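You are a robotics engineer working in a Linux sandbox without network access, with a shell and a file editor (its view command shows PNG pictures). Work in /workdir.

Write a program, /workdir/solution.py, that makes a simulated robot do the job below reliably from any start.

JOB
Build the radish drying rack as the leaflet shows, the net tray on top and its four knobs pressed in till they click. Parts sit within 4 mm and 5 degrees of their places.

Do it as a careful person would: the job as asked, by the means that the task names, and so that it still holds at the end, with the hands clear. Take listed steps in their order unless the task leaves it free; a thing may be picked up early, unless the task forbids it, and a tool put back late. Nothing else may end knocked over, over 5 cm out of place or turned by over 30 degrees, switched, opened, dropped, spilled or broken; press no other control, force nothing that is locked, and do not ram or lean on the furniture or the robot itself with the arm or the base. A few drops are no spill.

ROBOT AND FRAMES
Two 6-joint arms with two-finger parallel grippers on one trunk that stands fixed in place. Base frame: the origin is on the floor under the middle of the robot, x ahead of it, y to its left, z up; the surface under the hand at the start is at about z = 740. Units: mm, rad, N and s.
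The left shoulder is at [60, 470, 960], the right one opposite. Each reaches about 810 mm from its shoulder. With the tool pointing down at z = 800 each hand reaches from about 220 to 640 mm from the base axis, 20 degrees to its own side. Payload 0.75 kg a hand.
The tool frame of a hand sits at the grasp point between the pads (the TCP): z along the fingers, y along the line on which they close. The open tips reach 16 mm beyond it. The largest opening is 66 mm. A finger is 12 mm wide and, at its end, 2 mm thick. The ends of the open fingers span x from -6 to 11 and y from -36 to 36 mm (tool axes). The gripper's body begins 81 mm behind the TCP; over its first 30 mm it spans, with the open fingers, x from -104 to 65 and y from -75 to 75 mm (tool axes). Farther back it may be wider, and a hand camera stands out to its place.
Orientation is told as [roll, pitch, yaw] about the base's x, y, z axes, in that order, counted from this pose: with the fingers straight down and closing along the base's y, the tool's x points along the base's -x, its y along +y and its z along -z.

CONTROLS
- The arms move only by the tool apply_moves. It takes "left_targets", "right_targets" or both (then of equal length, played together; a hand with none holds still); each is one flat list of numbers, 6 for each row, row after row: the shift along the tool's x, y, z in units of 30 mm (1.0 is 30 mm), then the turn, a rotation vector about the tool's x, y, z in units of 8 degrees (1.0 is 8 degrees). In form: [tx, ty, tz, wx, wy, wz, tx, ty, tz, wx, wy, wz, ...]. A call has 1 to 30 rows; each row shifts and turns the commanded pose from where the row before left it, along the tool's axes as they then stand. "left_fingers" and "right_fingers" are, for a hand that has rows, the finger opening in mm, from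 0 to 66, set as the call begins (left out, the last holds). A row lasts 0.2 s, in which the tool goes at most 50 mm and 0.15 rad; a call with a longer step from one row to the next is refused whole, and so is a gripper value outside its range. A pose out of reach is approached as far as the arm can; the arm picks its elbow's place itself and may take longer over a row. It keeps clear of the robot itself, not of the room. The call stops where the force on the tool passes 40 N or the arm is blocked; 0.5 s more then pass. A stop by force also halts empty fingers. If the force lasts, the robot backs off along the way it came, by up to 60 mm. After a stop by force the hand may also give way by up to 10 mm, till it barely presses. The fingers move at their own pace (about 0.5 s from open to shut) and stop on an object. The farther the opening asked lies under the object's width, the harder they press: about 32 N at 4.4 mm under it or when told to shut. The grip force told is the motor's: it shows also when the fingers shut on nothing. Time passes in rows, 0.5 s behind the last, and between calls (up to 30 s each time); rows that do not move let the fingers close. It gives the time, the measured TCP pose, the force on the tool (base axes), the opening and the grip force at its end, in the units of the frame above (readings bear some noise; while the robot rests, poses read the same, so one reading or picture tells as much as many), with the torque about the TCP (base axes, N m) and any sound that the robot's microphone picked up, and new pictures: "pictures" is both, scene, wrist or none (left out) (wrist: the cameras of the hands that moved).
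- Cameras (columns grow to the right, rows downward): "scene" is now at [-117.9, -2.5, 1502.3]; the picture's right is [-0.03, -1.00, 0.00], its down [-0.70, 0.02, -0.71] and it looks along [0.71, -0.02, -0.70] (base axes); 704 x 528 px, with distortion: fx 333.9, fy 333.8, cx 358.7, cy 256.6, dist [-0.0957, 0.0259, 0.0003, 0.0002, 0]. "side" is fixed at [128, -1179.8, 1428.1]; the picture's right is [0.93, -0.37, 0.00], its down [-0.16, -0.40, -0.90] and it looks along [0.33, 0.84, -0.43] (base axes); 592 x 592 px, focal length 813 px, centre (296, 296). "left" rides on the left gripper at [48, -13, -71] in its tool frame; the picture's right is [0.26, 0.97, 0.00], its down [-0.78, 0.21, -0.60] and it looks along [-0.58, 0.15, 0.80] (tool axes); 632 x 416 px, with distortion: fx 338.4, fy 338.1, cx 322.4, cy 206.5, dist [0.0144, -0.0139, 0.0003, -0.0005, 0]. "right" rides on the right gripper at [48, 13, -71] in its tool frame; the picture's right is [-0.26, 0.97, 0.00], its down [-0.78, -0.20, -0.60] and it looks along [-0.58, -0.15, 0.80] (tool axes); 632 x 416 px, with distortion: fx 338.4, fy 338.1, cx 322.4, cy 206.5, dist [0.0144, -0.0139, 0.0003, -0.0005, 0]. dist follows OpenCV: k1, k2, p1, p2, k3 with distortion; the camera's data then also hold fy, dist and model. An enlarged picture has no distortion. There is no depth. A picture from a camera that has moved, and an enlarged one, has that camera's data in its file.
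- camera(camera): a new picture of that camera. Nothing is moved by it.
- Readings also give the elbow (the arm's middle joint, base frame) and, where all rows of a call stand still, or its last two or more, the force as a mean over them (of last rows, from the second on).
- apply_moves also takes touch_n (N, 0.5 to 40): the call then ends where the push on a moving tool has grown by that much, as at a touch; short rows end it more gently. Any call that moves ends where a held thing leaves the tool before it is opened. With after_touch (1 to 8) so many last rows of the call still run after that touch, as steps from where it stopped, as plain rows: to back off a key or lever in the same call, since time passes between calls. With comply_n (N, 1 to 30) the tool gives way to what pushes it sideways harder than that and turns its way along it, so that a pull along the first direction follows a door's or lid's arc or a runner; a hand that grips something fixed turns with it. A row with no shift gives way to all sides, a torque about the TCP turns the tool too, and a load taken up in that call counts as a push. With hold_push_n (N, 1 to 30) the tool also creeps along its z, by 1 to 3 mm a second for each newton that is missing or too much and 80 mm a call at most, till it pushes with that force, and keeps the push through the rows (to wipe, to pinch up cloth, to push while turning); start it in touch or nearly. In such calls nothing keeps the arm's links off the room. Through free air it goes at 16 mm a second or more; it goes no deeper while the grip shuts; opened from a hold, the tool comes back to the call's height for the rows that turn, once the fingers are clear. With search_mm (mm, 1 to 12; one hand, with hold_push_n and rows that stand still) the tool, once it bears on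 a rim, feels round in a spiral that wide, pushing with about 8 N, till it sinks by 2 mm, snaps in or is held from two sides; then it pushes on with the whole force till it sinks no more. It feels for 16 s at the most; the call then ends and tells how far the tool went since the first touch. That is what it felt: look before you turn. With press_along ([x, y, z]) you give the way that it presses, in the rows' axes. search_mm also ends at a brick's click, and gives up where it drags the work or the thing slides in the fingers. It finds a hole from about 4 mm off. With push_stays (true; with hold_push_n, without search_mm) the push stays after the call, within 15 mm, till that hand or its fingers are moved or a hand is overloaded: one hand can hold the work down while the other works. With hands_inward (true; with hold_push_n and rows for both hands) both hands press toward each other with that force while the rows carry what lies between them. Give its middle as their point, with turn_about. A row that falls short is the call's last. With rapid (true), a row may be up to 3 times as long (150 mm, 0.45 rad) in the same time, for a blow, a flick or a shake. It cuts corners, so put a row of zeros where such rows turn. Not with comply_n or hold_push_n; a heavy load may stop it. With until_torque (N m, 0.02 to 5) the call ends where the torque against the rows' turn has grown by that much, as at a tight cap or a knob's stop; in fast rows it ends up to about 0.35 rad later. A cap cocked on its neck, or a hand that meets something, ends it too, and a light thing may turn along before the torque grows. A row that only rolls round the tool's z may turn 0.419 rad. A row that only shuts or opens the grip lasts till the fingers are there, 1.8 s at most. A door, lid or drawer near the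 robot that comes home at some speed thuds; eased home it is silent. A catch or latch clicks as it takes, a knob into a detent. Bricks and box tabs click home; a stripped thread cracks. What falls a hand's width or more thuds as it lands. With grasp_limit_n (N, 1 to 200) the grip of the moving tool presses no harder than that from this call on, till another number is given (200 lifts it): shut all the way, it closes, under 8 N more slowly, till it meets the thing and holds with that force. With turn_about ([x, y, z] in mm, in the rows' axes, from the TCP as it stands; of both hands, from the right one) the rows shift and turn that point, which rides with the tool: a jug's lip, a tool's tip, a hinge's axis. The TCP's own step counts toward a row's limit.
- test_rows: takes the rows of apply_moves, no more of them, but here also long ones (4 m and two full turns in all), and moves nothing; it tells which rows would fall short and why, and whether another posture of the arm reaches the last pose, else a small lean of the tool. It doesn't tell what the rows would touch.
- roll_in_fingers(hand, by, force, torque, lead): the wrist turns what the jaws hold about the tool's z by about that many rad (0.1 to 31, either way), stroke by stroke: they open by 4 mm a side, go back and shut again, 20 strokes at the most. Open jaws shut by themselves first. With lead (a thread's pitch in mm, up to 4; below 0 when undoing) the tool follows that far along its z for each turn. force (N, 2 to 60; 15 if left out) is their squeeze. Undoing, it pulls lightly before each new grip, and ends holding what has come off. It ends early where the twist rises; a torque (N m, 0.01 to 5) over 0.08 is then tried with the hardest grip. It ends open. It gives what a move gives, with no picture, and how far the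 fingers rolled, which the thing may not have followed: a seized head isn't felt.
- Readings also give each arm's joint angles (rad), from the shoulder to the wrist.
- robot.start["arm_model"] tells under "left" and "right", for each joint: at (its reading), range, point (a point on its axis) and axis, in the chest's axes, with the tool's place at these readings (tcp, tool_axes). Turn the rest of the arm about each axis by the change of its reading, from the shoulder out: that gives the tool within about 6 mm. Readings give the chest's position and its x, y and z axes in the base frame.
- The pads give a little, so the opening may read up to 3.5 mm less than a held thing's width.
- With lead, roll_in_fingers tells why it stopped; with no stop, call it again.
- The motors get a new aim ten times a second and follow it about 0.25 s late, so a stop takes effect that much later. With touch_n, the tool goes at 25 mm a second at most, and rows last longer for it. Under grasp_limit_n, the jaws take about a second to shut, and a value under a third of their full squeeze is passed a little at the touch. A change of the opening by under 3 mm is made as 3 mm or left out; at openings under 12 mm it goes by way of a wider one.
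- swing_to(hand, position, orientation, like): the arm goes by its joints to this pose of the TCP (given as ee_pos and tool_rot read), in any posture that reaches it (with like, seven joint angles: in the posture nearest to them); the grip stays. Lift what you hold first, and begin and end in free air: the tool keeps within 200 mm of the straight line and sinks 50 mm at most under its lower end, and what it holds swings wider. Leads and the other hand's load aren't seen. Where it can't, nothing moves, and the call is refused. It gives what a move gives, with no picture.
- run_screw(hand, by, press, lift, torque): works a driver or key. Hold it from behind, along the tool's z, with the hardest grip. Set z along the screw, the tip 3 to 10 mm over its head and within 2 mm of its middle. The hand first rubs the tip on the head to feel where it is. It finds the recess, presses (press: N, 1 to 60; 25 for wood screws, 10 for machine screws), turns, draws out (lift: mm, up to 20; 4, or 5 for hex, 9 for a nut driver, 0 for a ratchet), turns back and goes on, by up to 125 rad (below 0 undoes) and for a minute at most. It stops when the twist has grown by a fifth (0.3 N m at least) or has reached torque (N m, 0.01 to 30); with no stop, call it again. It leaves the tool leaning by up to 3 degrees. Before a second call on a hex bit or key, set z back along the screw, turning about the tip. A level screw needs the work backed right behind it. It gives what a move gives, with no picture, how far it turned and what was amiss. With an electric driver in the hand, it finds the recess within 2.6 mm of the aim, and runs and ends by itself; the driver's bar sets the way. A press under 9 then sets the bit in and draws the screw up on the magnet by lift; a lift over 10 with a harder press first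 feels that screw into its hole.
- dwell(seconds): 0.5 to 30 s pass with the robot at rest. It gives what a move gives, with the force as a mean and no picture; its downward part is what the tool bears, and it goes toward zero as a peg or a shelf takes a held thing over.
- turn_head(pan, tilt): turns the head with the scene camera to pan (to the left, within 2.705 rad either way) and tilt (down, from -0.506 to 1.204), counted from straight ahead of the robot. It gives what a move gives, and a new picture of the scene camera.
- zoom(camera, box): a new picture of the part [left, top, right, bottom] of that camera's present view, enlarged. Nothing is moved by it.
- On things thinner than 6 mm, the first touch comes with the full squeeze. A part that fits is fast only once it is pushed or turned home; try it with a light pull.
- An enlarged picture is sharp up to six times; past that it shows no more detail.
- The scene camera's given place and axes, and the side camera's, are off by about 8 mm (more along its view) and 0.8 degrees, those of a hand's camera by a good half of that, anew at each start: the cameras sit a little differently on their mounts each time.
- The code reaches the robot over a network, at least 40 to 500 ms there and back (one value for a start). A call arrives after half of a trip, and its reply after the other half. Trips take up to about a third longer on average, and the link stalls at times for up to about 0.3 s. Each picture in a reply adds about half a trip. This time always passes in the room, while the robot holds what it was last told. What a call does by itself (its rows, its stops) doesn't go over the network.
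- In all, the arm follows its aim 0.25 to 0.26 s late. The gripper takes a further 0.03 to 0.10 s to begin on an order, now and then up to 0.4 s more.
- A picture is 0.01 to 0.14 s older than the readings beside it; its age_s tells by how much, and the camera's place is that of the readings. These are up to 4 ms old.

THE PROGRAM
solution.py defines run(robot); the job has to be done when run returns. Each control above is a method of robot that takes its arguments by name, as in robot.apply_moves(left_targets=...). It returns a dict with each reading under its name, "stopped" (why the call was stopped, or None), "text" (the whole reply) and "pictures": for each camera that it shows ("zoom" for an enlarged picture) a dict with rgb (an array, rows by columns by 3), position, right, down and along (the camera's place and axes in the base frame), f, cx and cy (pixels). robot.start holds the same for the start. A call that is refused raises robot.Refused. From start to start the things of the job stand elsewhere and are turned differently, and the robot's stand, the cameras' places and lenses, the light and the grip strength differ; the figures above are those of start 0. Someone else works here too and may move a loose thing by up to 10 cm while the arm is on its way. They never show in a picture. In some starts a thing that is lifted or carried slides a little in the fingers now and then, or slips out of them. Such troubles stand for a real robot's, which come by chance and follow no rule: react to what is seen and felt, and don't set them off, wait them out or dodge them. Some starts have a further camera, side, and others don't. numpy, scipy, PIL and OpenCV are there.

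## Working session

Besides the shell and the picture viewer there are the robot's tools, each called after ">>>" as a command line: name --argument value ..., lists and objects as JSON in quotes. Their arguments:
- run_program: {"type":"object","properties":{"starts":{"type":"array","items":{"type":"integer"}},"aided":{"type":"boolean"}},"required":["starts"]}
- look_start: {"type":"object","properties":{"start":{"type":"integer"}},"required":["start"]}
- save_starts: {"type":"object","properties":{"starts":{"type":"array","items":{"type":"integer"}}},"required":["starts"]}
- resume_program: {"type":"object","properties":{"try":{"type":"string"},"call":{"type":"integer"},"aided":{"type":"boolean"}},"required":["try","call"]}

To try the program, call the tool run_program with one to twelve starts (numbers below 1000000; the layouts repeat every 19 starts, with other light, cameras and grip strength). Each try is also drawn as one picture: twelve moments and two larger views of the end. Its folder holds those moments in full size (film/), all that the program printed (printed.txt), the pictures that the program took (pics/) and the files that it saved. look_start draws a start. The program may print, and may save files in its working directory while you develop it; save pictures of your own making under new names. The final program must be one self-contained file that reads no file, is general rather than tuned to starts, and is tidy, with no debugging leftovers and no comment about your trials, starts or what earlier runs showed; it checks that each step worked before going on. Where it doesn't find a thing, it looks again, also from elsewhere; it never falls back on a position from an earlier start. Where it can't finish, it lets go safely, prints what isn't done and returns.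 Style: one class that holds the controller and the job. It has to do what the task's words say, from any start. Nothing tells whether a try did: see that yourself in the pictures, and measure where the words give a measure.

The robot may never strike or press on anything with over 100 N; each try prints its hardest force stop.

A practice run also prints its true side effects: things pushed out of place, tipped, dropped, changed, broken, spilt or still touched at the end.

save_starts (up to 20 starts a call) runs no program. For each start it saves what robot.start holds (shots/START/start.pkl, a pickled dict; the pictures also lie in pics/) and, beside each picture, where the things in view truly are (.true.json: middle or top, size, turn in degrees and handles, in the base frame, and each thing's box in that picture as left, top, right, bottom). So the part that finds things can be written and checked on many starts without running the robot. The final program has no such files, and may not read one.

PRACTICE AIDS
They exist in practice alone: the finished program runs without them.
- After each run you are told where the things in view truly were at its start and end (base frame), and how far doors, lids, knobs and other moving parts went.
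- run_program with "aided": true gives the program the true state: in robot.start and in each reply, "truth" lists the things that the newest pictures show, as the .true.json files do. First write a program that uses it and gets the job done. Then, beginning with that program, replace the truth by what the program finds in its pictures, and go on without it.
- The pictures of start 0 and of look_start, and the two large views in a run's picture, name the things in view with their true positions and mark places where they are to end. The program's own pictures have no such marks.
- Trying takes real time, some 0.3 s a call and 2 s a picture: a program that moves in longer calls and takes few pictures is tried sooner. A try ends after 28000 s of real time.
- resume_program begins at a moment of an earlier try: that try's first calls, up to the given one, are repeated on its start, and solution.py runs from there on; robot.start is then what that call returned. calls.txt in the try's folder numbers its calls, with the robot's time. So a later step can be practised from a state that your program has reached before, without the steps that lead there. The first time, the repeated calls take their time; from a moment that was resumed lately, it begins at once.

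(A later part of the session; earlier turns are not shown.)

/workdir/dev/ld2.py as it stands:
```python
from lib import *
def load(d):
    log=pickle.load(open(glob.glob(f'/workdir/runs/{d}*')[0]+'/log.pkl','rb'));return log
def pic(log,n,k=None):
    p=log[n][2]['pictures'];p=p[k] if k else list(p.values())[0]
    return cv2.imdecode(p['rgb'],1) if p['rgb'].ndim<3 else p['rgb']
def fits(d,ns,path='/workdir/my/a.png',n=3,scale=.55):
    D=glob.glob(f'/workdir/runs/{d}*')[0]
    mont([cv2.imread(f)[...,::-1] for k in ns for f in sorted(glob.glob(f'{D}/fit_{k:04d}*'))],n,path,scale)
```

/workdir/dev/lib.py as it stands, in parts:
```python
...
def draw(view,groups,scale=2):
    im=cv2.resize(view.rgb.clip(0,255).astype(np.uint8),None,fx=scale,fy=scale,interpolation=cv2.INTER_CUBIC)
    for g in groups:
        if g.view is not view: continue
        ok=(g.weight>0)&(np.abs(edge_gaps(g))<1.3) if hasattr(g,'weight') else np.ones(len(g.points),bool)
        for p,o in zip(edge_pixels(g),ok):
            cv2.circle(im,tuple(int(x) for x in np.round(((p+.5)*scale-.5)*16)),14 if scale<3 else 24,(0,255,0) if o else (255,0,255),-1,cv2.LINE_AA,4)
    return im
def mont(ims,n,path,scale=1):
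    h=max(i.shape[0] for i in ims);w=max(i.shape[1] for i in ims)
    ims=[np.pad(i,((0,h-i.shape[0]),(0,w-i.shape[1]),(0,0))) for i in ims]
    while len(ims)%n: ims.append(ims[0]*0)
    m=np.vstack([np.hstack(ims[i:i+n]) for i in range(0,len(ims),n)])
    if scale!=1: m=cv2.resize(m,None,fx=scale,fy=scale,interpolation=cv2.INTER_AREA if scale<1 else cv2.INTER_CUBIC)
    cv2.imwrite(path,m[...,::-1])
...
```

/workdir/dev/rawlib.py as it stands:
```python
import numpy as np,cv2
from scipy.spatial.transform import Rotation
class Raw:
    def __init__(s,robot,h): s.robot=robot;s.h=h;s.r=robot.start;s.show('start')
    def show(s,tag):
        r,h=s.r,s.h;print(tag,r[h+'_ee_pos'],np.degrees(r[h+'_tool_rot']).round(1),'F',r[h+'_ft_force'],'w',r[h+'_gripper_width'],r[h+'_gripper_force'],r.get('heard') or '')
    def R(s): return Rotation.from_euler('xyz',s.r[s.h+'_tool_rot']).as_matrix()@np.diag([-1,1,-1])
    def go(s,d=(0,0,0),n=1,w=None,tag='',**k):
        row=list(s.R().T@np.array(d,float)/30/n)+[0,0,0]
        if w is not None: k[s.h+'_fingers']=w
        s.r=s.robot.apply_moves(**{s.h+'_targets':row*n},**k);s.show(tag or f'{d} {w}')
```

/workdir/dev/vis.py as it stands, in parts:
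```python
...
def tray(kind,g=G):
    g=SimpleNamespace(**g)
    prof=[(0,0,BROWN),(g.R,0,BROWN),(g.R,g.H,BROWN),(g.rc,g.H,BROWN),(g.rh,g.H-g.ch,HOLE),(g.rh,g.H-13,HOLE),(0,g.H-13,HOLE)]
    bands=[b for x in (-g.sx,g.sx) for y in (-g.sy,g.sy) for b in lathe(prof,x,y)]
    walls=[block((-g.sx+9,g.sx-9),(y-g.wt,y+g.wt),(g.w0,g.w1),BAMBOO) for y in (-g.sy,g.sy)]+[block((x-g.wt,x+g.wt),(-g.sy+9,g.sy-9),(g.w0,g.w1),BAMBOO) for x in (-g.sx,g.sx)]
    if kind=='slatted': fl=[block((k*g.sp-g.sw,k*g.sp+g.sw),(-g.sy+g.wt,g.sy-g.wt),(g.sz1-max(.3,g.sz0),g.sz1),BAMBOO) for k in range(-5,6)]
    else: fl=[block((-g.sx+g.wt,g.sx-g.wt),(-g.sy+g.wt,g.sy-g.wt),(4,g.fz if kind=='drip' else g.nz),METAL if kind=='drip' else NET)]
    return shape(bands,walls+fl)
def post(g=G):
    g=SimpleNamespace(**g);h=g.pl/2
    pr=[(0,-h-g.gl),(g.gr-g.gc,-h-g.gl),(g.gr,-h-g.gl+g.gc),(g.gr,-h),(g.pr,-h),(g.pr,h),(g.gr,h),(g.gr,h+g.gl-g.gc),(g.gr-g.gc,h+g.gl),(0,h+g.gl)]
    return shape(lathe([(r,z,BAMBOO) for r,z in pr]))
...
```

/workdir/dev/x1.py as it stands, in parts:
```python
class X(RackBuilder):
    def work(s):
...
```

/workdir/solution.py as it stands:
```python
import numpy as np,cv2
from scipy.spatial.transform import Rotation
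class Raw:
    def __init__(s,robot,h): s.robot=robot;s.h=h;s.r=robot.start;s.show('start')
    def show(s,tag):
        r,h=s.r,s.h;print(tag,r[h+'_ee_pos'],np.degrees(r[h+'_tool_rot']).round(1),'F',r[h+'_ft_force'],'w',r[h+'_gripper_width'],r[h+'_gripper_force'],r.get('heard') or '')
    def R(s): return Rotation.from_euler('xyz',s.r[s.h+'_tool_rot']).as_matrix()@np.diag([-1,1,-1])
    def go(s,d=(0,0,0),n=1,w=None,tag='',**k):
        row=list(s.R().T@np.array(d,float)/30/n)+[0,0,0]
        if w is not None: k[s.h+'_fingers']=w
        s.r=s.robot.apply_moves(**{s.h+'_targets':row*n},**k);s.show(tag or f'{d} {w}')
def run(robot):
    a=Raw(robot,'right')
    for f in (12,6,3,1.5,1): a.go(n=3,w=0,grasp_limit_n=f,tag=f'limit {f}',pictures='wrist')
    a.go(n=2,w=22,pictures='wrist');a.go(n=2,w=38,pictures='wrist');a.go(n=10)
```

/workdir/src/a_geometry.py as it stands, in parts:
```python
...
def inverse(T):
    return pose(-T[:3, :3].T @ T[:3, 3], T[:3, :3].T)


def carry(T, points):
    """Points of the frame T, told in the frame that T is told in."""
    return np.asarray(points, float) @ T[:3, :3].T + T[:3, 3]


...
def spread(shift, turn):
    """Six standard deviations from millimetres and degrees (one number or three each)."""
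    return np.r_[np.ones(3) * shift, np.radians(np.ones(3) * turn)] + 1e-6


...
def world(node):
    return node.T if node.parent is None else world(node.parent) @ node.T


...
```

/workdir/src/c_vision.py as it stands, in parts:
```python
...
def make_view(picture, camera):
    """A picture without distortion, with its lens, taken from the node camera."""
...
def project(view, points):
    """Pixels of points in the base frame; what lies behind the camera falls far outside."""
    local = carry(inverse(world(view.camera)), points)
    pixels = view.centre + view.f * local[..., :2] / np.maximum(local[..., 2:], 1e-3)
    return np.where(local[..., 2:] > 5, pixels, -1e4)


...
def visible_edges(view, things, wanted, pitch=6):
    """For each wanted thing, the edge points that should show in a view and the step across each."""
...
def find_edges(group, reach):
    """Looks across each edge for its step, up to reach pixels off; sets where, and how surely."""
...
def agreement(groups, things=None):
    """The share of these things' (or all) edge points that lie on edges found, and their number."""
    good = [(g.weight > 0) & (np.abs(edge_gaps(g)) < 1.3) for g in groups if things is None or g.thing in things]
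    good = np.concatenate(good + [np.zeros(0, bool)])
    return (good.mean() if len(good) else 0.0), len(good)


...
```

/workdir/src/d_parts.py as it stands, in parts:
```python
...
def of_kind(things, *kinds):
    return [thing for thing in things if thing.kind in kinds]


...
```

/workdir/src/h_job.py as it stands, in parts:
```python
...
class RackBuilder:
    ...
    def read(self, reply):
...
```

>>> resume_program --try "026_start38" --call 317

```text
start 38: the program ran to its end; ended at 531 s after 8 calls; force stops 0; side effects: none; picture: runs/029_start38/film.png
truly, at the start (base frame, mm): drip tray middle [574.0, 85.0, 756.0], turned -15.0 degrees; slatted tray middle [491.0, 512.0, 756.0], turned 179.0 degrees; net tray middle [468.0, -359.0, 756.0], turned 138.0 degrees; bamboo post middle [538.0, 327.0, 785.0], turned -77.0 degrees; bamboo post middle [500.0, -123.0, 785.0], turned -81.0 degrees; bamboo post middle [585.0, 338.0, 785.0], turned -77.0 degrees; bamboo post middle [548.0, -116.0, 785.0], turned -81.0 degrees; bamboo post middle [632.0, 348.0, 785.0], turned -77.0 degrees; bamboo post middle [595.0, -109.0, 785.0], turned -81.0 degrees; bamboo post middle [678.0, 359.0, 785.0], turned -77.0 degrees; bamboo post middle [643.0, -101.0, 785.0], turned -81.0 degrees; corner knob middle [376.0, 154.0, 752.0], turned 60.0 degrees; corner knob middle [396.0, 19.0, 752.0], turned -104.0 degrees; corner knob middle [388.0, 70.0, 752.0], turned -1.0 degrees; corner knob middle [313.0, -167.0, 752.0], turned -12.0 degrees; peg board middle [524.0, -119.0, 748.0], turned -81.0 degrees
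truly, at the end (base frame, mm): drip tray middle [503.0, -45.0, 756.0], turned -80.0 degrees; slatted tray middle [491.0, 512.0, 756.0], turned 179.0 degrees; net tray middle [471.0, -365.0, 756.0], turned 138.0 degrees; bamboo post middle [475.0, 393.0, 750.0], turned 40.0 degrees; bamboo post middle [689.0, -329.0, 750.0], turned -1.0 degrees; bamboo post middle [393.0, 156.0, 750.0], turned -63.0 degrees; bamboo post middle [581.0, -199.0, 785.0], turned -102.0 degrees; bamboo post middle [628.0, 350.0, 785.0], turned -77.0 degrees; bamboo post middle [630.0, -196.0, 785.0], turned -96.0 degrees; bamboo post middle [675.0, 360.0, 785.0], turned -77.0 degrees; bamboo post middle [677.0, -193.0, 785.0], turned -100.0 degrees; corner knob middle [286.0, 173.0, 752.0], turned 49.0 degrees; corner knob middle [302.0, -70.0, 752.0], turned -91.0 degrees; corner knob middle [301.0, 136.0, 752.0], turned -90.0 degrees; corner knob middle [313.0, -167.0, 752.0], turned -12.0 degrees; peg board middle [557.0, -200.0, 748.0], turned -87.0 degrees
start [477.0, -45.7, 815.9] [  2.7 -15.6  40.3] F [0.9, -0.8, -0.5] w 17.4 33.0 
limit 12 [476.5, -45.9, 816.0] [  2.7 -15.4  40.2] F [0.2, 0.3, -1.4] w 18.0 14.0 
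limit 6 [476.3, -46.0, 816.2] [  2.6 -15.2  40.3] F [1.8, 1.7, -1.3] w 18.3 7.3 
limit 3 [476.5, -45.8, 816.2] [  2.8 -15.3  40.1] F [1.5, 1.0, 0.2] w 18.3 4.3 
limit 1.5 [476.5, -45.9, 816.2] [  2.6 -15.3  40.3] F [0.8, 0.1, -0.8] w 18.6 3.7 
limit 1 [476.5, -45.9, 816.2] [  2.6 -15.3  40.3] F [1.1, 1.1, -0.1] w 18.6 3.8 
(0, 0, 0) 22 [476.1, -45.2, 816.4] [  2.6 -15.4  40.4] F [1.1, 0.5, -0.5] w 22.2 0.1 thud
(0, 0, 0) 38 [477.1, -43.3, 822.4] [  3.2 -16.   40.2] F [1.4, 0.6, 1.3] w 37.5 0.1 
(0, 0, 0) None [476.9, -43.4, 821.9] [  3.2 -16.   40.2] F [-0.1, 0.0, 0.8] w 37.5 0.1
```

```bash
cd /workdir && ls runs/029_start38/pics runs/029_start38/film | head -40; cd dev; python -c "
from lib import *
f=sorted(glob.glob('../runs/029_start38/pics/*right.png'))
ims=[(255*(cv2.imread(x)[...,::-1]/255)**.6).astype(np.uint8) for x in f[-4:]]
mont(ims,2,'../my/a.png',1.1)"
```

```text
runs/029_start38/film:
00_518s.png
01_518s.png
02_518s.png
03_518s.png
04_518s.png
05_518s.png
06_531s.png
07_531s.png
08_531s.png
09_531s.png
10_531s.png
11_531s.png

runs/029_start38/pics:
361_right.json
361_right.png
362_right.json
362_right.png
363_right.json
363_right.png
364_right.json
364_right.png
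365_right.json
365_right.png
366_right.json
366_right.png
367_right.json
367_right.png
```

View /workdir/my/a.png

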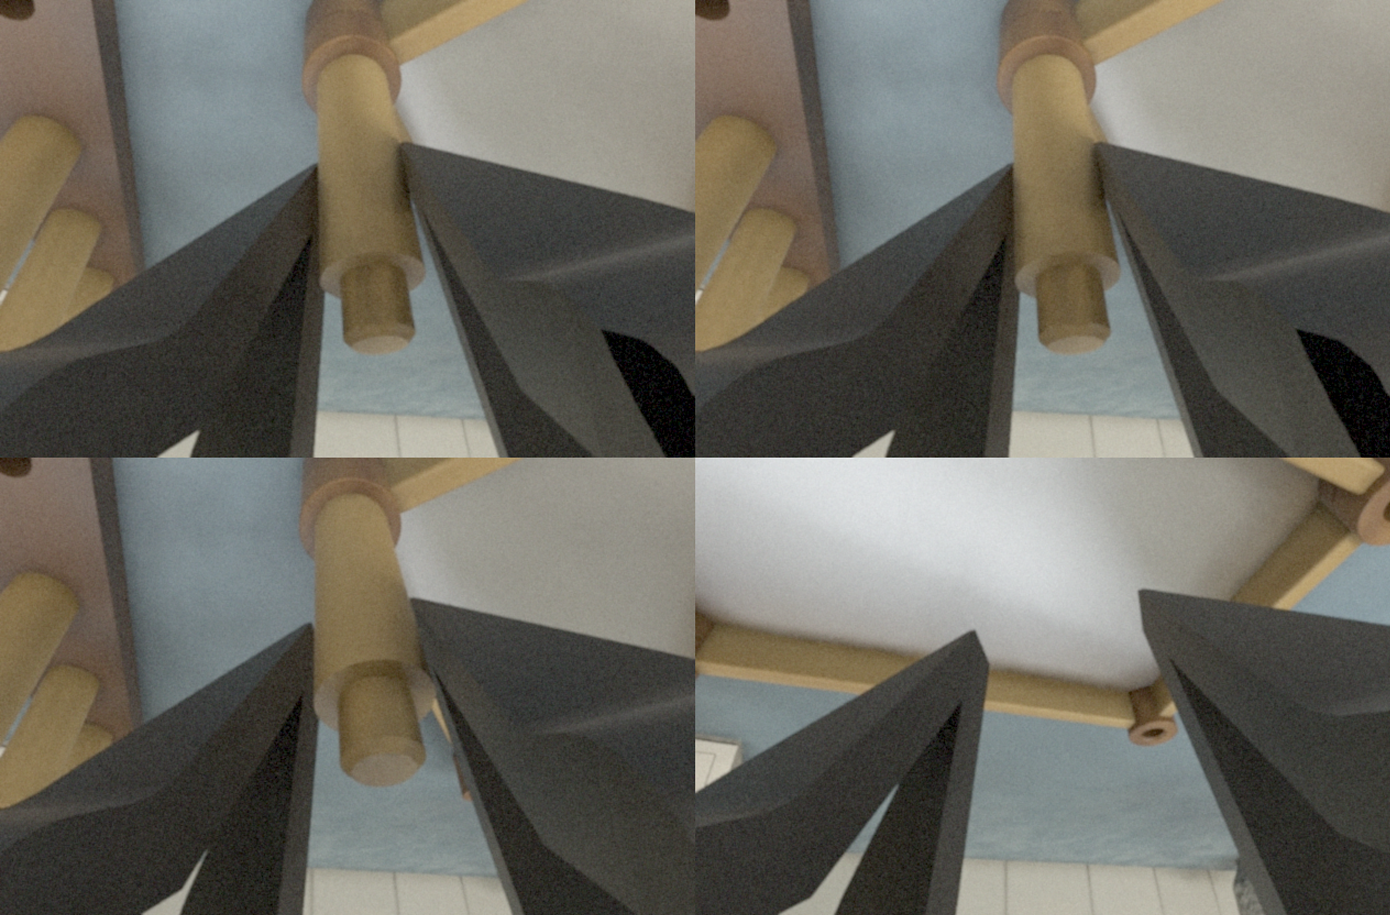

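```bash
cd /workdir && cat > /tmp/s.py <<'E'
def run(robot):
    a=Raw(robot,'right')
    for d in ((3,2.5,0),(2,1.5,0),(-4,-3,0),(-3,-2,0),(3,-3,0),(-5,5,0),(0,0,3),(0,0,3)):
        a.go(d);a.go(n=2,w=38,tag='   open')
        if a.r.get('heard'): break
        a.go(n=2,w=0,tag='   shut')
    a.go(n=5)
E
cat dev/rawlib.py /tmp/s.py > solution.py
```

```text
(no output)
```

>>> resume_program --try "026_start38" --call 317

```text
start 38: the program ran to its end; ended at 522 s after 3 calls; force stops 0; side effects: none; picture: runs/030_start38/film.png
truly, at the start (base frame, mm): drip tray middle [574.0, 85.0, 756.0], turned -15.0 degrees; slatted tray middle [491.0, 512.0, 756.0], turned 179.0 degrees; net tray middle [468.0, -359.0, 756.0], turned 138.0 degrees; bamboo post middle [538.0, 327.0, 785.0], turned -77.0 degrees; bamboo post middle [500.0, -123.0, 785.0], turned -81.0 degrees; bamboo post middle [585.0, 338.0, 785.0], turned -77.0 degrees; bamboo post middle [548.0, -116.0, 785.0], turned -81.0 degrees; bamboo post middle [632.0, 348.0, 785.0], turned -77.0 degrees; bamboo post middle [595.0, -109.0, 785.0], turned -81.0 degrees; bamboo post middle [678.0, 359.0, 785.0], turned -77.0 degrees; bamboo post middle [643.0, -101.0, 785.0], turned -81.0 degrees; corner knob middle [376.0, 154.0, 752.0], turned 60.0 degrees; corner knob middle [396.0, 19.0, 752.0], turned -104.0 degrees; corner knob middle [388.0, 70.0, 752.0], turned -1.0 degrees; corner knob middle [313.0, -167.0, 752.0], turned -12.0 degrees; peg board middle [524.0, -119.0, 748.0], turned -81.0 degrees
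truly, at the end (base frame, mm): drip tray middle [473.0, 88.0, 756.0], turned -121.0 degrees; slatted tray middle [491.0, 512.0, 756.0], turned 179.0 degrees; net tray middle [468.0, -359.0, 756.0], turned 138.0 degrees; bamboo post middle [552.0, 51.0, 749.0], turned 162.0 degrees; bamboo post middle [371.0, -115.0, 750.0], turned -58.0 degrees; bamboo post middle [932.0, 217.0, 750.0], turned -98.0 degrees; bamboo post middle [546.0, -117.0, 785.0], turned -81.0 degrees; bamboo post middle [628.0, 350.0, 785.0], turned -77.0 degrees; bamboo post middle [593.0, -109.0, 785.0], turned -81.0 degrees; bamboo post middle [675.0, 360.0, 785.0], turned -77.0 degrees; bamboo post middle [641.0, -101.0, 785.0], turned -80.0 degrees; corner knob middle [345.0, 214.0, 752.0], turned 79.0 degrees; corner knob middle [302.0, -70.0, 752.0], turned -91.0 degrees; corner knob middle [301.0, 136.0, 752.0], turned -90.0 degrees; corner knob middle [313.0, -167.0, 752.0], turned -12.0 degrees; peg board middle [522.0, -121.0, 748.0], turned -81.0 degrees
start [477.0, -45.7, 815.9] [  2.7 -15.6  40.3] F [0.9, -0.8, -0.5] w 17.4 33.0 
(3, 2.5, 0) None [477.6, -44.7, 819.7] [  2.6 -15.4  40.3] F [-4.3, -4.5, -0.6] w 17.4 32.7 
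   open [478.5, -43.5, 821.6] [  2.7 -15.6  40.3] F [-3.4, -3.7, 0.2] w 38.4 0.1 thud, thud
(0, 0, 0) None [479.0, -43.3, 822.2] [  2.7 -15.6  40.3] F [-3.3, -3.4, -0.4] w 38.4 0.1
```

```bash
cd /workdir && cat > /tmp/s.py <<'E'
def run(robot):
    a=Raw(robot,'right')
    for _ in range(12):
        a.go((0,0,-2))
        if a.r['right_ft_force'][2]>10: break
    a.go(pictures='wrist')
    a.go(n=2,w=38,pictures='wrist');a.go(n=10)
E
cat dev/rawlib.py /tmp/s.py > solution.py
```

```text
(no output)
```

>>> resume_program --try "026_start38" --call 317

```text
start 38: the program ran to its end; ended at 530 s after 12 calls; force stops 0; side effects: none; picture: runs/031_start38/film.png
truly, at the start (base frame, mm): drip tray middle [574.0, 85.0, 756.0], turned -15.0 degrees; slatted tray middle [491.0, 512.0, 756.0], turned 179.0 degrees; net tray middle [468.0, -359.0, 756.0], turned 138.0 degrees; bamboo post middle [538.0, 327.0, 785.0], turned -77.0 degrees; bamboo post middle [500.0, -123.0, 785.0], turned -81.0 degrees; bamboo post middle [585.0, 338.0, 785.0], turned -77.0 degrees; bamboo post middle [548.0, -116.0, 785.0], turned -81.0 degrees; bamboo post middle [632.0, 348.0, 785.0], turned -77.0 degrees; bamboo post middle [595.0, -109.0, 785.0], turned -81.0 degrees; bamboo post middle [678.0, 359.0, 785.0], turned -77.0 degrees; bamboo post middle [643.0, -101.0, 785.0], turned -81.0 degrees; corner knob middle [376.0, 154.0, 752.0], turned 60.0 degrees; corner knob middle [396.0, 19.0, 752.0], turned -104.0 degrees; corner knob middle [388.0, 70.0, 752.0], turned -1.0 degrees; corner knob middle [313.0, -167.0, 752.0], turned -12.0 degrees; peg board middle [524.0, -119.0, 748.0], turned -81.0 degrees
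truly, at the end (base frame, mm): drip tray middle [475.0, 92.0, 756.0], turned -121.0 degrees; slatted tray middle [491.0, 512.0, 756.0], turned 179.0 degrees; net tray middle [468.0, -359.0, 756.0], turned 138.0 degrees; bamboo post middle [591.0, 150.0, 801.0], turned -91.0 degrees; bamboo post middle [476.0, -37.0, 801.0], turned -76.0 degrees; bamboo post middle [475.0, 221.0, 801.0], turned -79.0 degrees; bamboo post middle [546.0, -117.0, 785.0], turned -81.0 degrees; bamboo post middle [628.0, 350.0, 785.0], turned -77.0 degrees; bamboo post middle [593.0, -109.0, 785.0], turned -81.0 degrees; bamboo post middle [675.0, 360.0, 785.0], turned -77.0 degrees; bamboo post middle [641.0, -101.0, 785.0], turned -80.0 degrees; corner knob middle [345.0, 214.0, 752.0], turned 79.0 degrees; corner knob middle [302.0, -70.0, 752.0], turned -91.0 degrees; corner knob middle [301.0, 136.0, 752.0], turned -90.0 degrees; corner knob middle [313.0, -167.0, 752.0], turned -12.0 degrees; peg board middle [522.0, -121.0, 748.0], turned -81.0 degrees
start [477.0, -45.7, 815.9] [  2.7 -15.6  40.3] F [0.9, -0.8, -0.5] w 17.4 33.0 
(0, 0, -2) None [476.9, -45.7, 815.9] [  2.7 -15.5  40.3] F [1.6, 1.4, 0.0] w 17.4 32.9 
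(0, 0, -2) None [476.8, -45.5, 816.0] [  2.7 -15.6  40.3] F [1.4, 0.2, 0.1] w 17.4 32.9 
(0, 0, -2) None [477.0, -45.4, 815.9] [  2.7 -15.6  40.3] F [-0.1, -0.4, 1.1] w 17.4 32.9 
(0, 0, -2) None [477.5, -45.0, 816.2] [  2.7 -15.8  40.3] F [-0.3, -1.0, 2.0] w 17.4 32.6 
(0, 0, -2) None [478.3, -44.3, 815.9] [  2.7 -16.2  40.3] F [-0.4, -1.0, 4.2] w 17.4 32.5 
(0, 0, -2) None [479.0, -43.9, 815.8] [  2.7 -16.4  40.3] F [-0.7, -2.2, 5.9] w 17.4 33.0 
(0, 0, -2) None [479.5, -43.5, 815.7] [  2.7 -16.6  40.2] F [-1.0, -2.5, 6.9] w 17.4 33.1 
(0, 0, -2) None [479.9, -43.1, 815.8] [  2.7 -16.8  40.2] F [-1.5, -2.6, 9.2] w 17.4 32.9 
(0, 0, -2) None [480.1, -42.9, 815.7] [  2.7 -16.9  40.2] F [-2.7, -4.5, 10.9] w 17.4 32.8 
(0, 0, 0) None [480.2, -42.9, 815.7] [  2.7 -16.9  40.2] F [-4.3, -4.2, 11.3] w 17.4 33.3 
(0, 0, 0) 38 [477.3, -43.5, 805.5] [  2.7 -15.9  40.2] F [-1.5, -1.8, 0.7] w 38.4 0.1 
(0, 0, 0) None [477.2, -43.4, 805.1] [  2.7 -15.9  40.2] F [-1.5, -0.5, 0.3] w 38.4 0.1
```

```bash
cd /workdir && cat > dev/replay.py <<'E'
# replays a try offline up to a call, with the try's own code; gives the builder and the module's globals
import glob,pickle,os,sys,cv2,numpy as np,types,tempfile
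class Stop(BaseException): pass
def decode(r):
    r=dict(r);r['pictures']={k:dict(p,rgb=cv2.imdecode(p['rgb'],1) if p['rgb'].ndim<3 else p['rgb']) for k,p in r.get('pictures',{}).items()};return r
def state(d,N):
    D=glob.glob(f'/workdir/runs/{d}*')[0];f=f'{D}/state_{N}.pkl'
    if os.path.exists(f): return pickle.load(open(f,'rb'))
    log=pickle.load(open(D+'/log.pkl','rb'));cwd=os.getcwd();os.chdir(tempfile.mkdtemp())
    G={'__name__':'x'};exec(open(D+'/solution.py').read(),G)
    class Fake:
        start=log[0][2];Refused=KeyError;n=0
        def __getattr__(s,name):
            def g(**k):
                Fake.n+=1
                if Fake.n>N: raise Stop
                assert log[Fake.n][0]==name,(Fake.n,name,log[Fake.n][0])
                return decode(log[Fake.n][2])
            return g
    b=G['RackBuilder'](Fake())
    try: b.work()
    except Stop: pass
    os.chdir(cwd);st={k:v for k,v in b.__dict__.items() if k!='robot'};pickle.dump(st,open(f,'wb'));return st
E
cat > my/t1.py <<'E'
import sys;sys.path.insert(0,'/workdir/dev')
from ld2 import *
from replay import *
st=state('026_start38',317);arm=st['arms'][1];things=st['things'];post=arm.held;tray=of_kind(things,'drip tray')[0]
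log=load('026_start38');P0=decode(log[315][2])['pictures']['right']
ims=[]
def meas(tag,rgb):
    v=make_view(dict(P0,rgb=rgb),arm.camera);sv=(arm.hand.T,post.T,tray.T)
    for _ in range(2): fit([v],things+arm.fingers,[(post,spread(3,3))],[post])
    g1,l1=fit([v],things+arm.fingers,[(post,spread(3,3))],[post])
    tray.T=sv[2];g,l=fit([v],things+arm.fingers,[(tray,spread((4,4,4),(.3,.3,2)))],[tray])
    rel=inverse(world(tray))@world(post);c=min(CORNERS,key=lambda c:np.linalg.norm(c-rel[:3,3]))
    print(tag,'shoulder off',tray.T[:3,:3]@(rel[:3,3]-c),'tilt',np.degrees(world(post)[:2,2]),'post in hand',post.T[:3,3],'sd',l1[0][:3],np.degrees(l1[0][3:5]),'tray sd',l[0][:3],np.round(agreement(g1),2),np.round(agreement(g),2))
    ims.append(draw(v,g+g1,2)[:640,400:900]);arm.hand.T,post.T,tray.T=sv
meas('315',P0['rgb'])
for d,ks in (('029',(0,4)),('031',(0,))):
    f=sorted(glob.glob(f'/workdir/runs/{d}_start38/pics/*right.png'))
    for k in ks: meas(d+str(k),cv2.imread(f[k])[...,::-1].copy())
mont(ims,4,'/workdir/my/a.png',.8)
E
time python my/t1.py
```

```text
Traceback (most recent call last):
  File "/workdir/my/t1.py", line 15, in <module>
    meas('315',P0['rgb'])
    ~~~~^^^^^^^^^^^^^^^^^
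  File "/workdir/my/t1.py", line 8, in meas
    v=make_view(dict(P0,rgb=rgb),arm.camera);sv=(arm.hand.T,post.T,tray.T)
                                                            ^^^^^^
AttributeError: 'NoneType' object has no attribute 'T'

real	0m55.383s
user	1m4.817s
sys	0m0.663s
```

View /workdir/my/a.png

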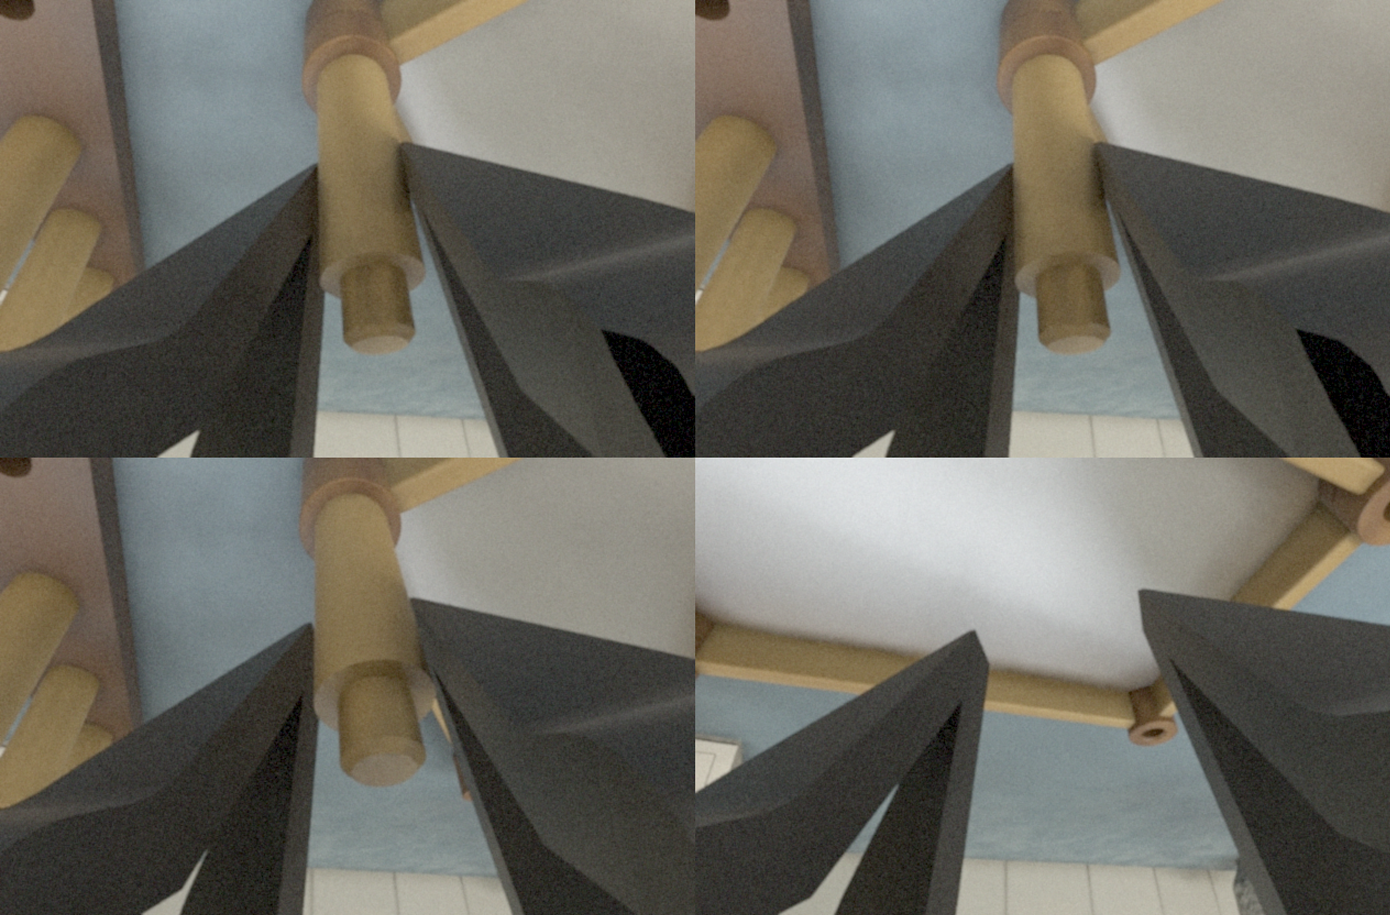

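```bash
cd /workdir && sed -i "s/state('026_start38',317)/state('026_start38',316)/" my/t1.py && python my/t1.py
```

```text
315 shoulder off [2.1 1.2 1. ] tilt [0.2 0.6] post in hand [13.7 -0.5 43.2] sd [1.7 0.5 0.3] [0.6 1.8] tray sd [0.8 1.  1.2] [  0.6 145. ] [ 0.8 90. ]
0290 shoulder off [1.7 0.9 0.1] tilt [0.2 0.5] post in hand [13.8 -0.4 43.2] sd [1.7 0.5 0.3] [0.6 1.7] tray sd [0.9 1.  1.2] [  0.6 147. ] [ 0.9 85. ]
0294 shoulder off [ 1.6  1.  -0. ] tilt [0.1 0.5] post in hand [13.8 -0.4 43.2] sd [1.7 0.5 0.3] [0.6 1.8] tray sd [0.8 1.  1.2] [  0.6 147. ] [ 0.8 86. ]
0310 shoulder off [2.  1.3 0.1] tilt [0.2 0.6] post in hand [13.6 -0.5 43.2] sd [1.7 0.5 0.3] [0.6 1.8] tray sd [0.8 1.  1.1] [  0.6 145. ] [ 0.9 83. ]
```

View /workdir/my/a.png

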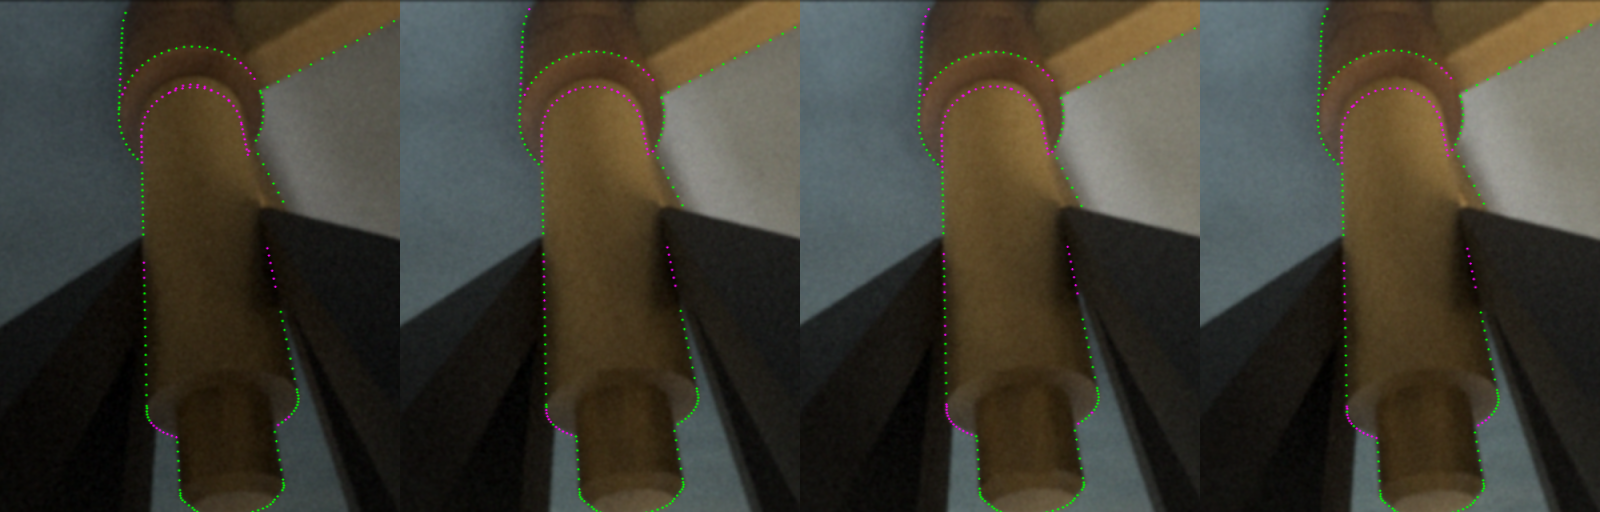

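```bash
cd /workdir && cat >> dev/replay.py <<'E'
def collect(d,method='look'):
    """States (and arguments) just before each call of a method, with the number of calls made by then."""
    D=glob.glob(f'/workdir/runs/{d}*')[0];f=f'{D}/states_{method}.pkl'
    if os.path.exists(f): return pickle.load(open(f,'rb'))
    log=pickle.load(open(D+'/log.pkl','rb'));cwd=os.getcwd();os.chdir(tempfile.mkdtemp())
    G={'__name__':'x'};exec(open(D+'/solution.py').read(),G);out=[]
    class Fake:
        start=log[0][2];Refused=KeyError;n=0
        def __getattr__(s,name):
            def g(**k):
                Fake.n+=1
                if Fake.n>=len(log) or log[Fake.n][0]!=name: raise Stop
                return decode(log[Fake.n][2])
            return g
    B=G['RackBuilder'];orig=getattr(B,method)
    def hook(s,*a,**k):
        out.append((Fake.n,pickle.dumps(({k:v for k,v in s.__dict__.items() if k not in('robot','head_picture')},a))));return orig(s,*a,**k)
    setattr(B,method,hook)
    try: B(Fake()).work()
    except Stop: pass
    os.chdir(cwd);pickle.dump(out,open(f,'wb'));return out
if __name__=='__main__':
    for d in sys.argv[1:]: print(d,len(collect(d)))
E
cd dev; (OMP_NUM_THREADS=1 python replay.py 026_start38 026_start46 & OMP_NUM_THREADS=1 python replay.py 026_start49; wait); cd ..
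cat > my/t2.py <<'E'
import sys;sys.path.insert(0,'/workdir/dev')
from ld2 import *
from replay import *
ims=[]
for d in ('026_start38','026_start46','026_start49'):
    log=load(d);last=None
    for n,s in collect(d):
        st,a=pickle.loads(s);arm=a[0];t=arm.held
        first=t is not None and last is None;last=t
        if not first or t.kind!='post': continue
        v=make_view(decode(log[n+1][2])['pictures'][arm.name],arm.camera)
        g=visible_edges(v,st['things']+arm.fingers,[t],5)
        for x in g: find_edges(x,2)
        v.rgb=255*(v.rgb/255)**.6;im=draw(v,g,1.5);c=project(v,carry(world(t),[30*UP]))[0]*1.5;x=int(c[0])-100
        im=im[:520,max(x,0):x+200].copy();cv2.putText(im,f'{d[-2:]} {n+1}',(2,515),0,.6,(255,255,0),2);ims.append(im)
mont(ims[:16],8,'/workdir/my/a.png',1)
E
python my/t2.py
```

```text
Not done: upper posts, net tray, knobs (the post does not sit in the left hand as it should).
026_start49 42
Not done: lower posts, slatted tray, upper posts, net tray, knobs (the slatted tray does not sit in the left hand as it should).
026_start38 39
Not done: slatted tray, upper posts, net tray, knobs (the slatted tray does not sit in the left hand as it should).
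026_start46 28
```

View /workdir/my/a.png

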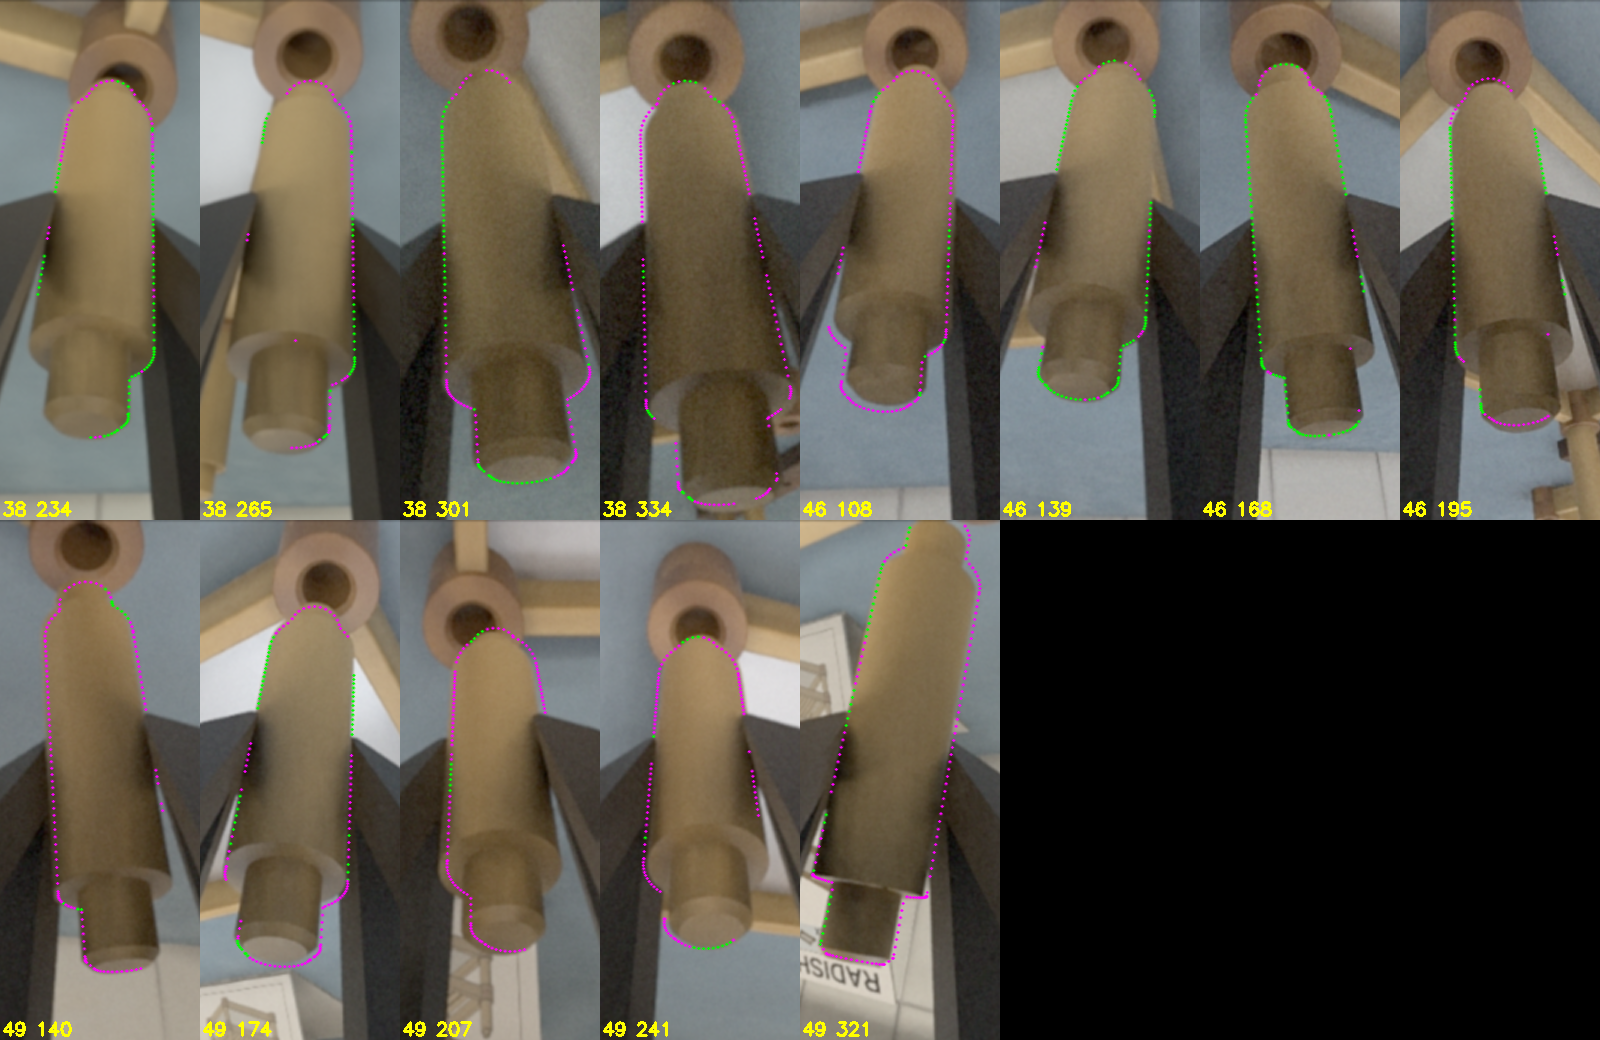

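```bash
cd /workdir && grep -v "settle\|square" runs/026_start49/dbg.txt | awk -F'[][ ]' '$2>=255 && $2<=357' | cut -c1-200; grep -v "settle\|square" runs/026_start46/dbg.txt | awk -F'[][ ]' '($2>=48 && $2<=75)||($2>=212 && $2<=229)' | cut -c1-200; cd dev; python -c "
from ld2 import *
D='/workdir/runs/026_start'
import glob
f=glob.glob(D+'38/fit_0353*')+glob.glob(D+'38/fit_0363*')+glob.glob(D+'46/fit_0229*')+sorted(glob.glob(D+'49/fit_027*'))[:2]+glob.glob(D+'49/fit_0337*');print(f)
mont([cv2.resize(cv2.imread(x)[...,::-1],(948,624)) for x in f[:6]],3,'../my/a.png',.6)"
```

```text
[255 489s]   look l slatted tray rel 0.1 2.6 0.5 moved -0.5 1.3 0.0 a=0.75/454 all=0.75/454 
[263 498s]   grip 7.4
[270 520s]   look l drip tray rel -0.6 0.2 2.3 moved -0.7 1.3 -0.0 a=0.97/270 all=0.61/1398  hold -0.5 0.3 0.3 -0.3 -0.7 0.5 a=0.47/237
[280 531s]   look l drip tray rel 0.2 -0.6 -1.2 moved 0.8 -0.6 0.0 a=0.97/278 all=0.59/1432  hold 0.2 0.1 0.8 -0.2 -0.6 -0.3 a=0.48/240
[298 549s]   look l drip tray rel 1.0 0.4 0.5 moved 0.3 0.3 0.0 a=0.99/280 all=0.61/1435  hold 0.0 -0.0 0.1 -0.2 0.1 -0.0 a=0.50/238
[300 552s]   lower True 1.0 -0.9 -0.1 0.3 -0.3 -0.1
[303 557s]   look l slatted tray rel -0.0 -1.6 1.1 moved -0.0 -0.2 -0.0 a=0.51/476 all=0.51/479 
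[303 557s]   left OK 0.1 -0.1 90.0 tilt 0.5
[309 567s] survey {'post': -2} net tray 438,-540,0; drip tray 464,-144,0; board 411,-323,0; board 381,67,0; knob 311,-119,12; knob 332,183,12; knob 341,-249,12; knob 373,268,12 built 8
[309 567s] MOVE post 452.7 67.5 756.0 -> 536.4 -36.7 862.0 left cost 2.0 tilt-in-hand 42
[312 586s]   look l post rel -0.6 2.1 0.0 moved -0.7 2.0 -0.0 a=1.00/51 all=0.99/161 
[317 592s]   grip 17.2
[321 602s]   look l slatted tray rel -1.2 1.9 -1.0 moved -0.8 1.2 -0.0 a=0.96/83 all=0.74/108  hold -1.1 -0.3 0.5 -0.0 -0.4 0.0 a=0.49/142
[337 619s]   look l slatted tray rel 0.2 -0.2 1.4 moved 0.0 0.0 0.0 a=0.00/0 all=0.33/115  hold -0.2 0.0 0.1 0.1 -0.1 -0.1 a=0.33/115
[337 619s] !!! the post does not sit in the left hand as it should < check_hold<check_hold<look<look<lower<lower<leave
[343 632s] survey {'post': -2} net tray 438,-540,0; drip tray 465,-144,0; board 411,-323,0; board 381,68,0; knob 311,-119,12; knob 332,183,12; knob 341,-249,12; knob 373,268,12 built 8
[343 632s] MOVE post 633.7 795.4 1003.9 -> 536.9 -36.9 862.0 left cost 0.7 tilt-in-hand 42
[346 652s]   look l slatted tray rel -1.8 2.6 -1.0 moved -1.5 2.0 -0.0 a=0.96/72 all=0.68/101  hold 1.1 0.1 0.9 0.3 0.4 -0.3 a=0.50/135
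[357 664s]   look l slatted tray rel 0.0 0.0 0.0 moved 0.0 0.0 0.0 a=0.00/0 all=0.32/111  hold -0.3 0.0 0.2 0.1 -0.2 -0.1 a=0.32/111
[357 664s] !!! the post does not sit in the left hand as it should < check_hold<check_hold<look<look<lower<lower<leave
[48 138s] survey {} net tray 433,-368,0; slatted tray 614,444,-0; drip tray 490,69,-0; board 465,281,0; board 479,-111,0; knob 301,179,12; knob 293,349,12; knob 459,-186,12; knob 338,-205,12 built 1
[48 138s] MOVE drip tray 489.6 68.7 740.0 -> 460.0 85.0 740.0 left cost 1.4 tilt-in-hand 12
[51 158s]   look l drip tray rel -1.4 1.4 -0.8 moved -1.2 1.2 0.0 a=0.84/218 all=0.84/218 
[59 166s]   grip 7.9
[62 171s] !!! the left arm stopped: stopped in row 8 (left hand): the arm was blocked; the commanded pose is now the measured one < send<drive<travel<leave<leave<move<move
[70 185s] survey {} net tray 433,-368,0; slatted tray 614,444,0; board 465,281,0; board 479,-111,0; knob 301,179,12; knob 293,349,12; knob 459,-187,12; knob 338,-205,12 built 1
[70 185s] MOVE drip tray 377.8 745.3 1017.6 -> 460.0 85.0 740.0 left cost 0.9 tilt-in-hand 12
[73 202s]   look l   hold -1.1 -0.0 -4.8 0.8 -3.0 -0.9 a=0.96/45
[214 384s]   look r post rel 0.6 0.5 0.6 moved 0.2 0.1 0.3 a=0.77/93 all=0.85/349 
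[214 384s]   left OK 110.0 -67.9 32.3 tilt 0.1
[214 384s] MOVE slatted tray 614.4 444.1 740.0 -> 461.5 82.5 830.0 left cost 0.9 tilt-in-hand 0
[217 397s]   look l slatted tray rel -0.7 -0.3 -0.1 moved -0.8 -0.3 -0.0 a=0.72/596 all=0.72/596 
[225 405s]   grip 7.6
[229 415s]   look l drip tray rel 0.1 -0.1 0.6 moved 0.0 0.0 0.0 a=0.00/0 all=0.23/319  hold -1.6 -0.0 -3.3 -0.1 -0.4 -0.0 a=0.23/319
[229 415s] !!! the slatted tray does not sit in the left hand as it should < check_hold<check_hold<look<look<leave<leave<move
['/workdir/runs/026_start38/fit_0353_slatted_tray.jpg', '/workdir/runs/026_start38/fit_0363_drip_tray.jpg', '/workdir/runs/026_start46/fit_0229_drip_tray.jpg', '/workdir/runs/026_start49/fit_0270_drip_tray.jpg', '/workdir/runs/026_start49/fit_0270_drip_tray1.jpg', '/workdir/runs/026_start49/fit_0337_slatted_tray.jpg']
```

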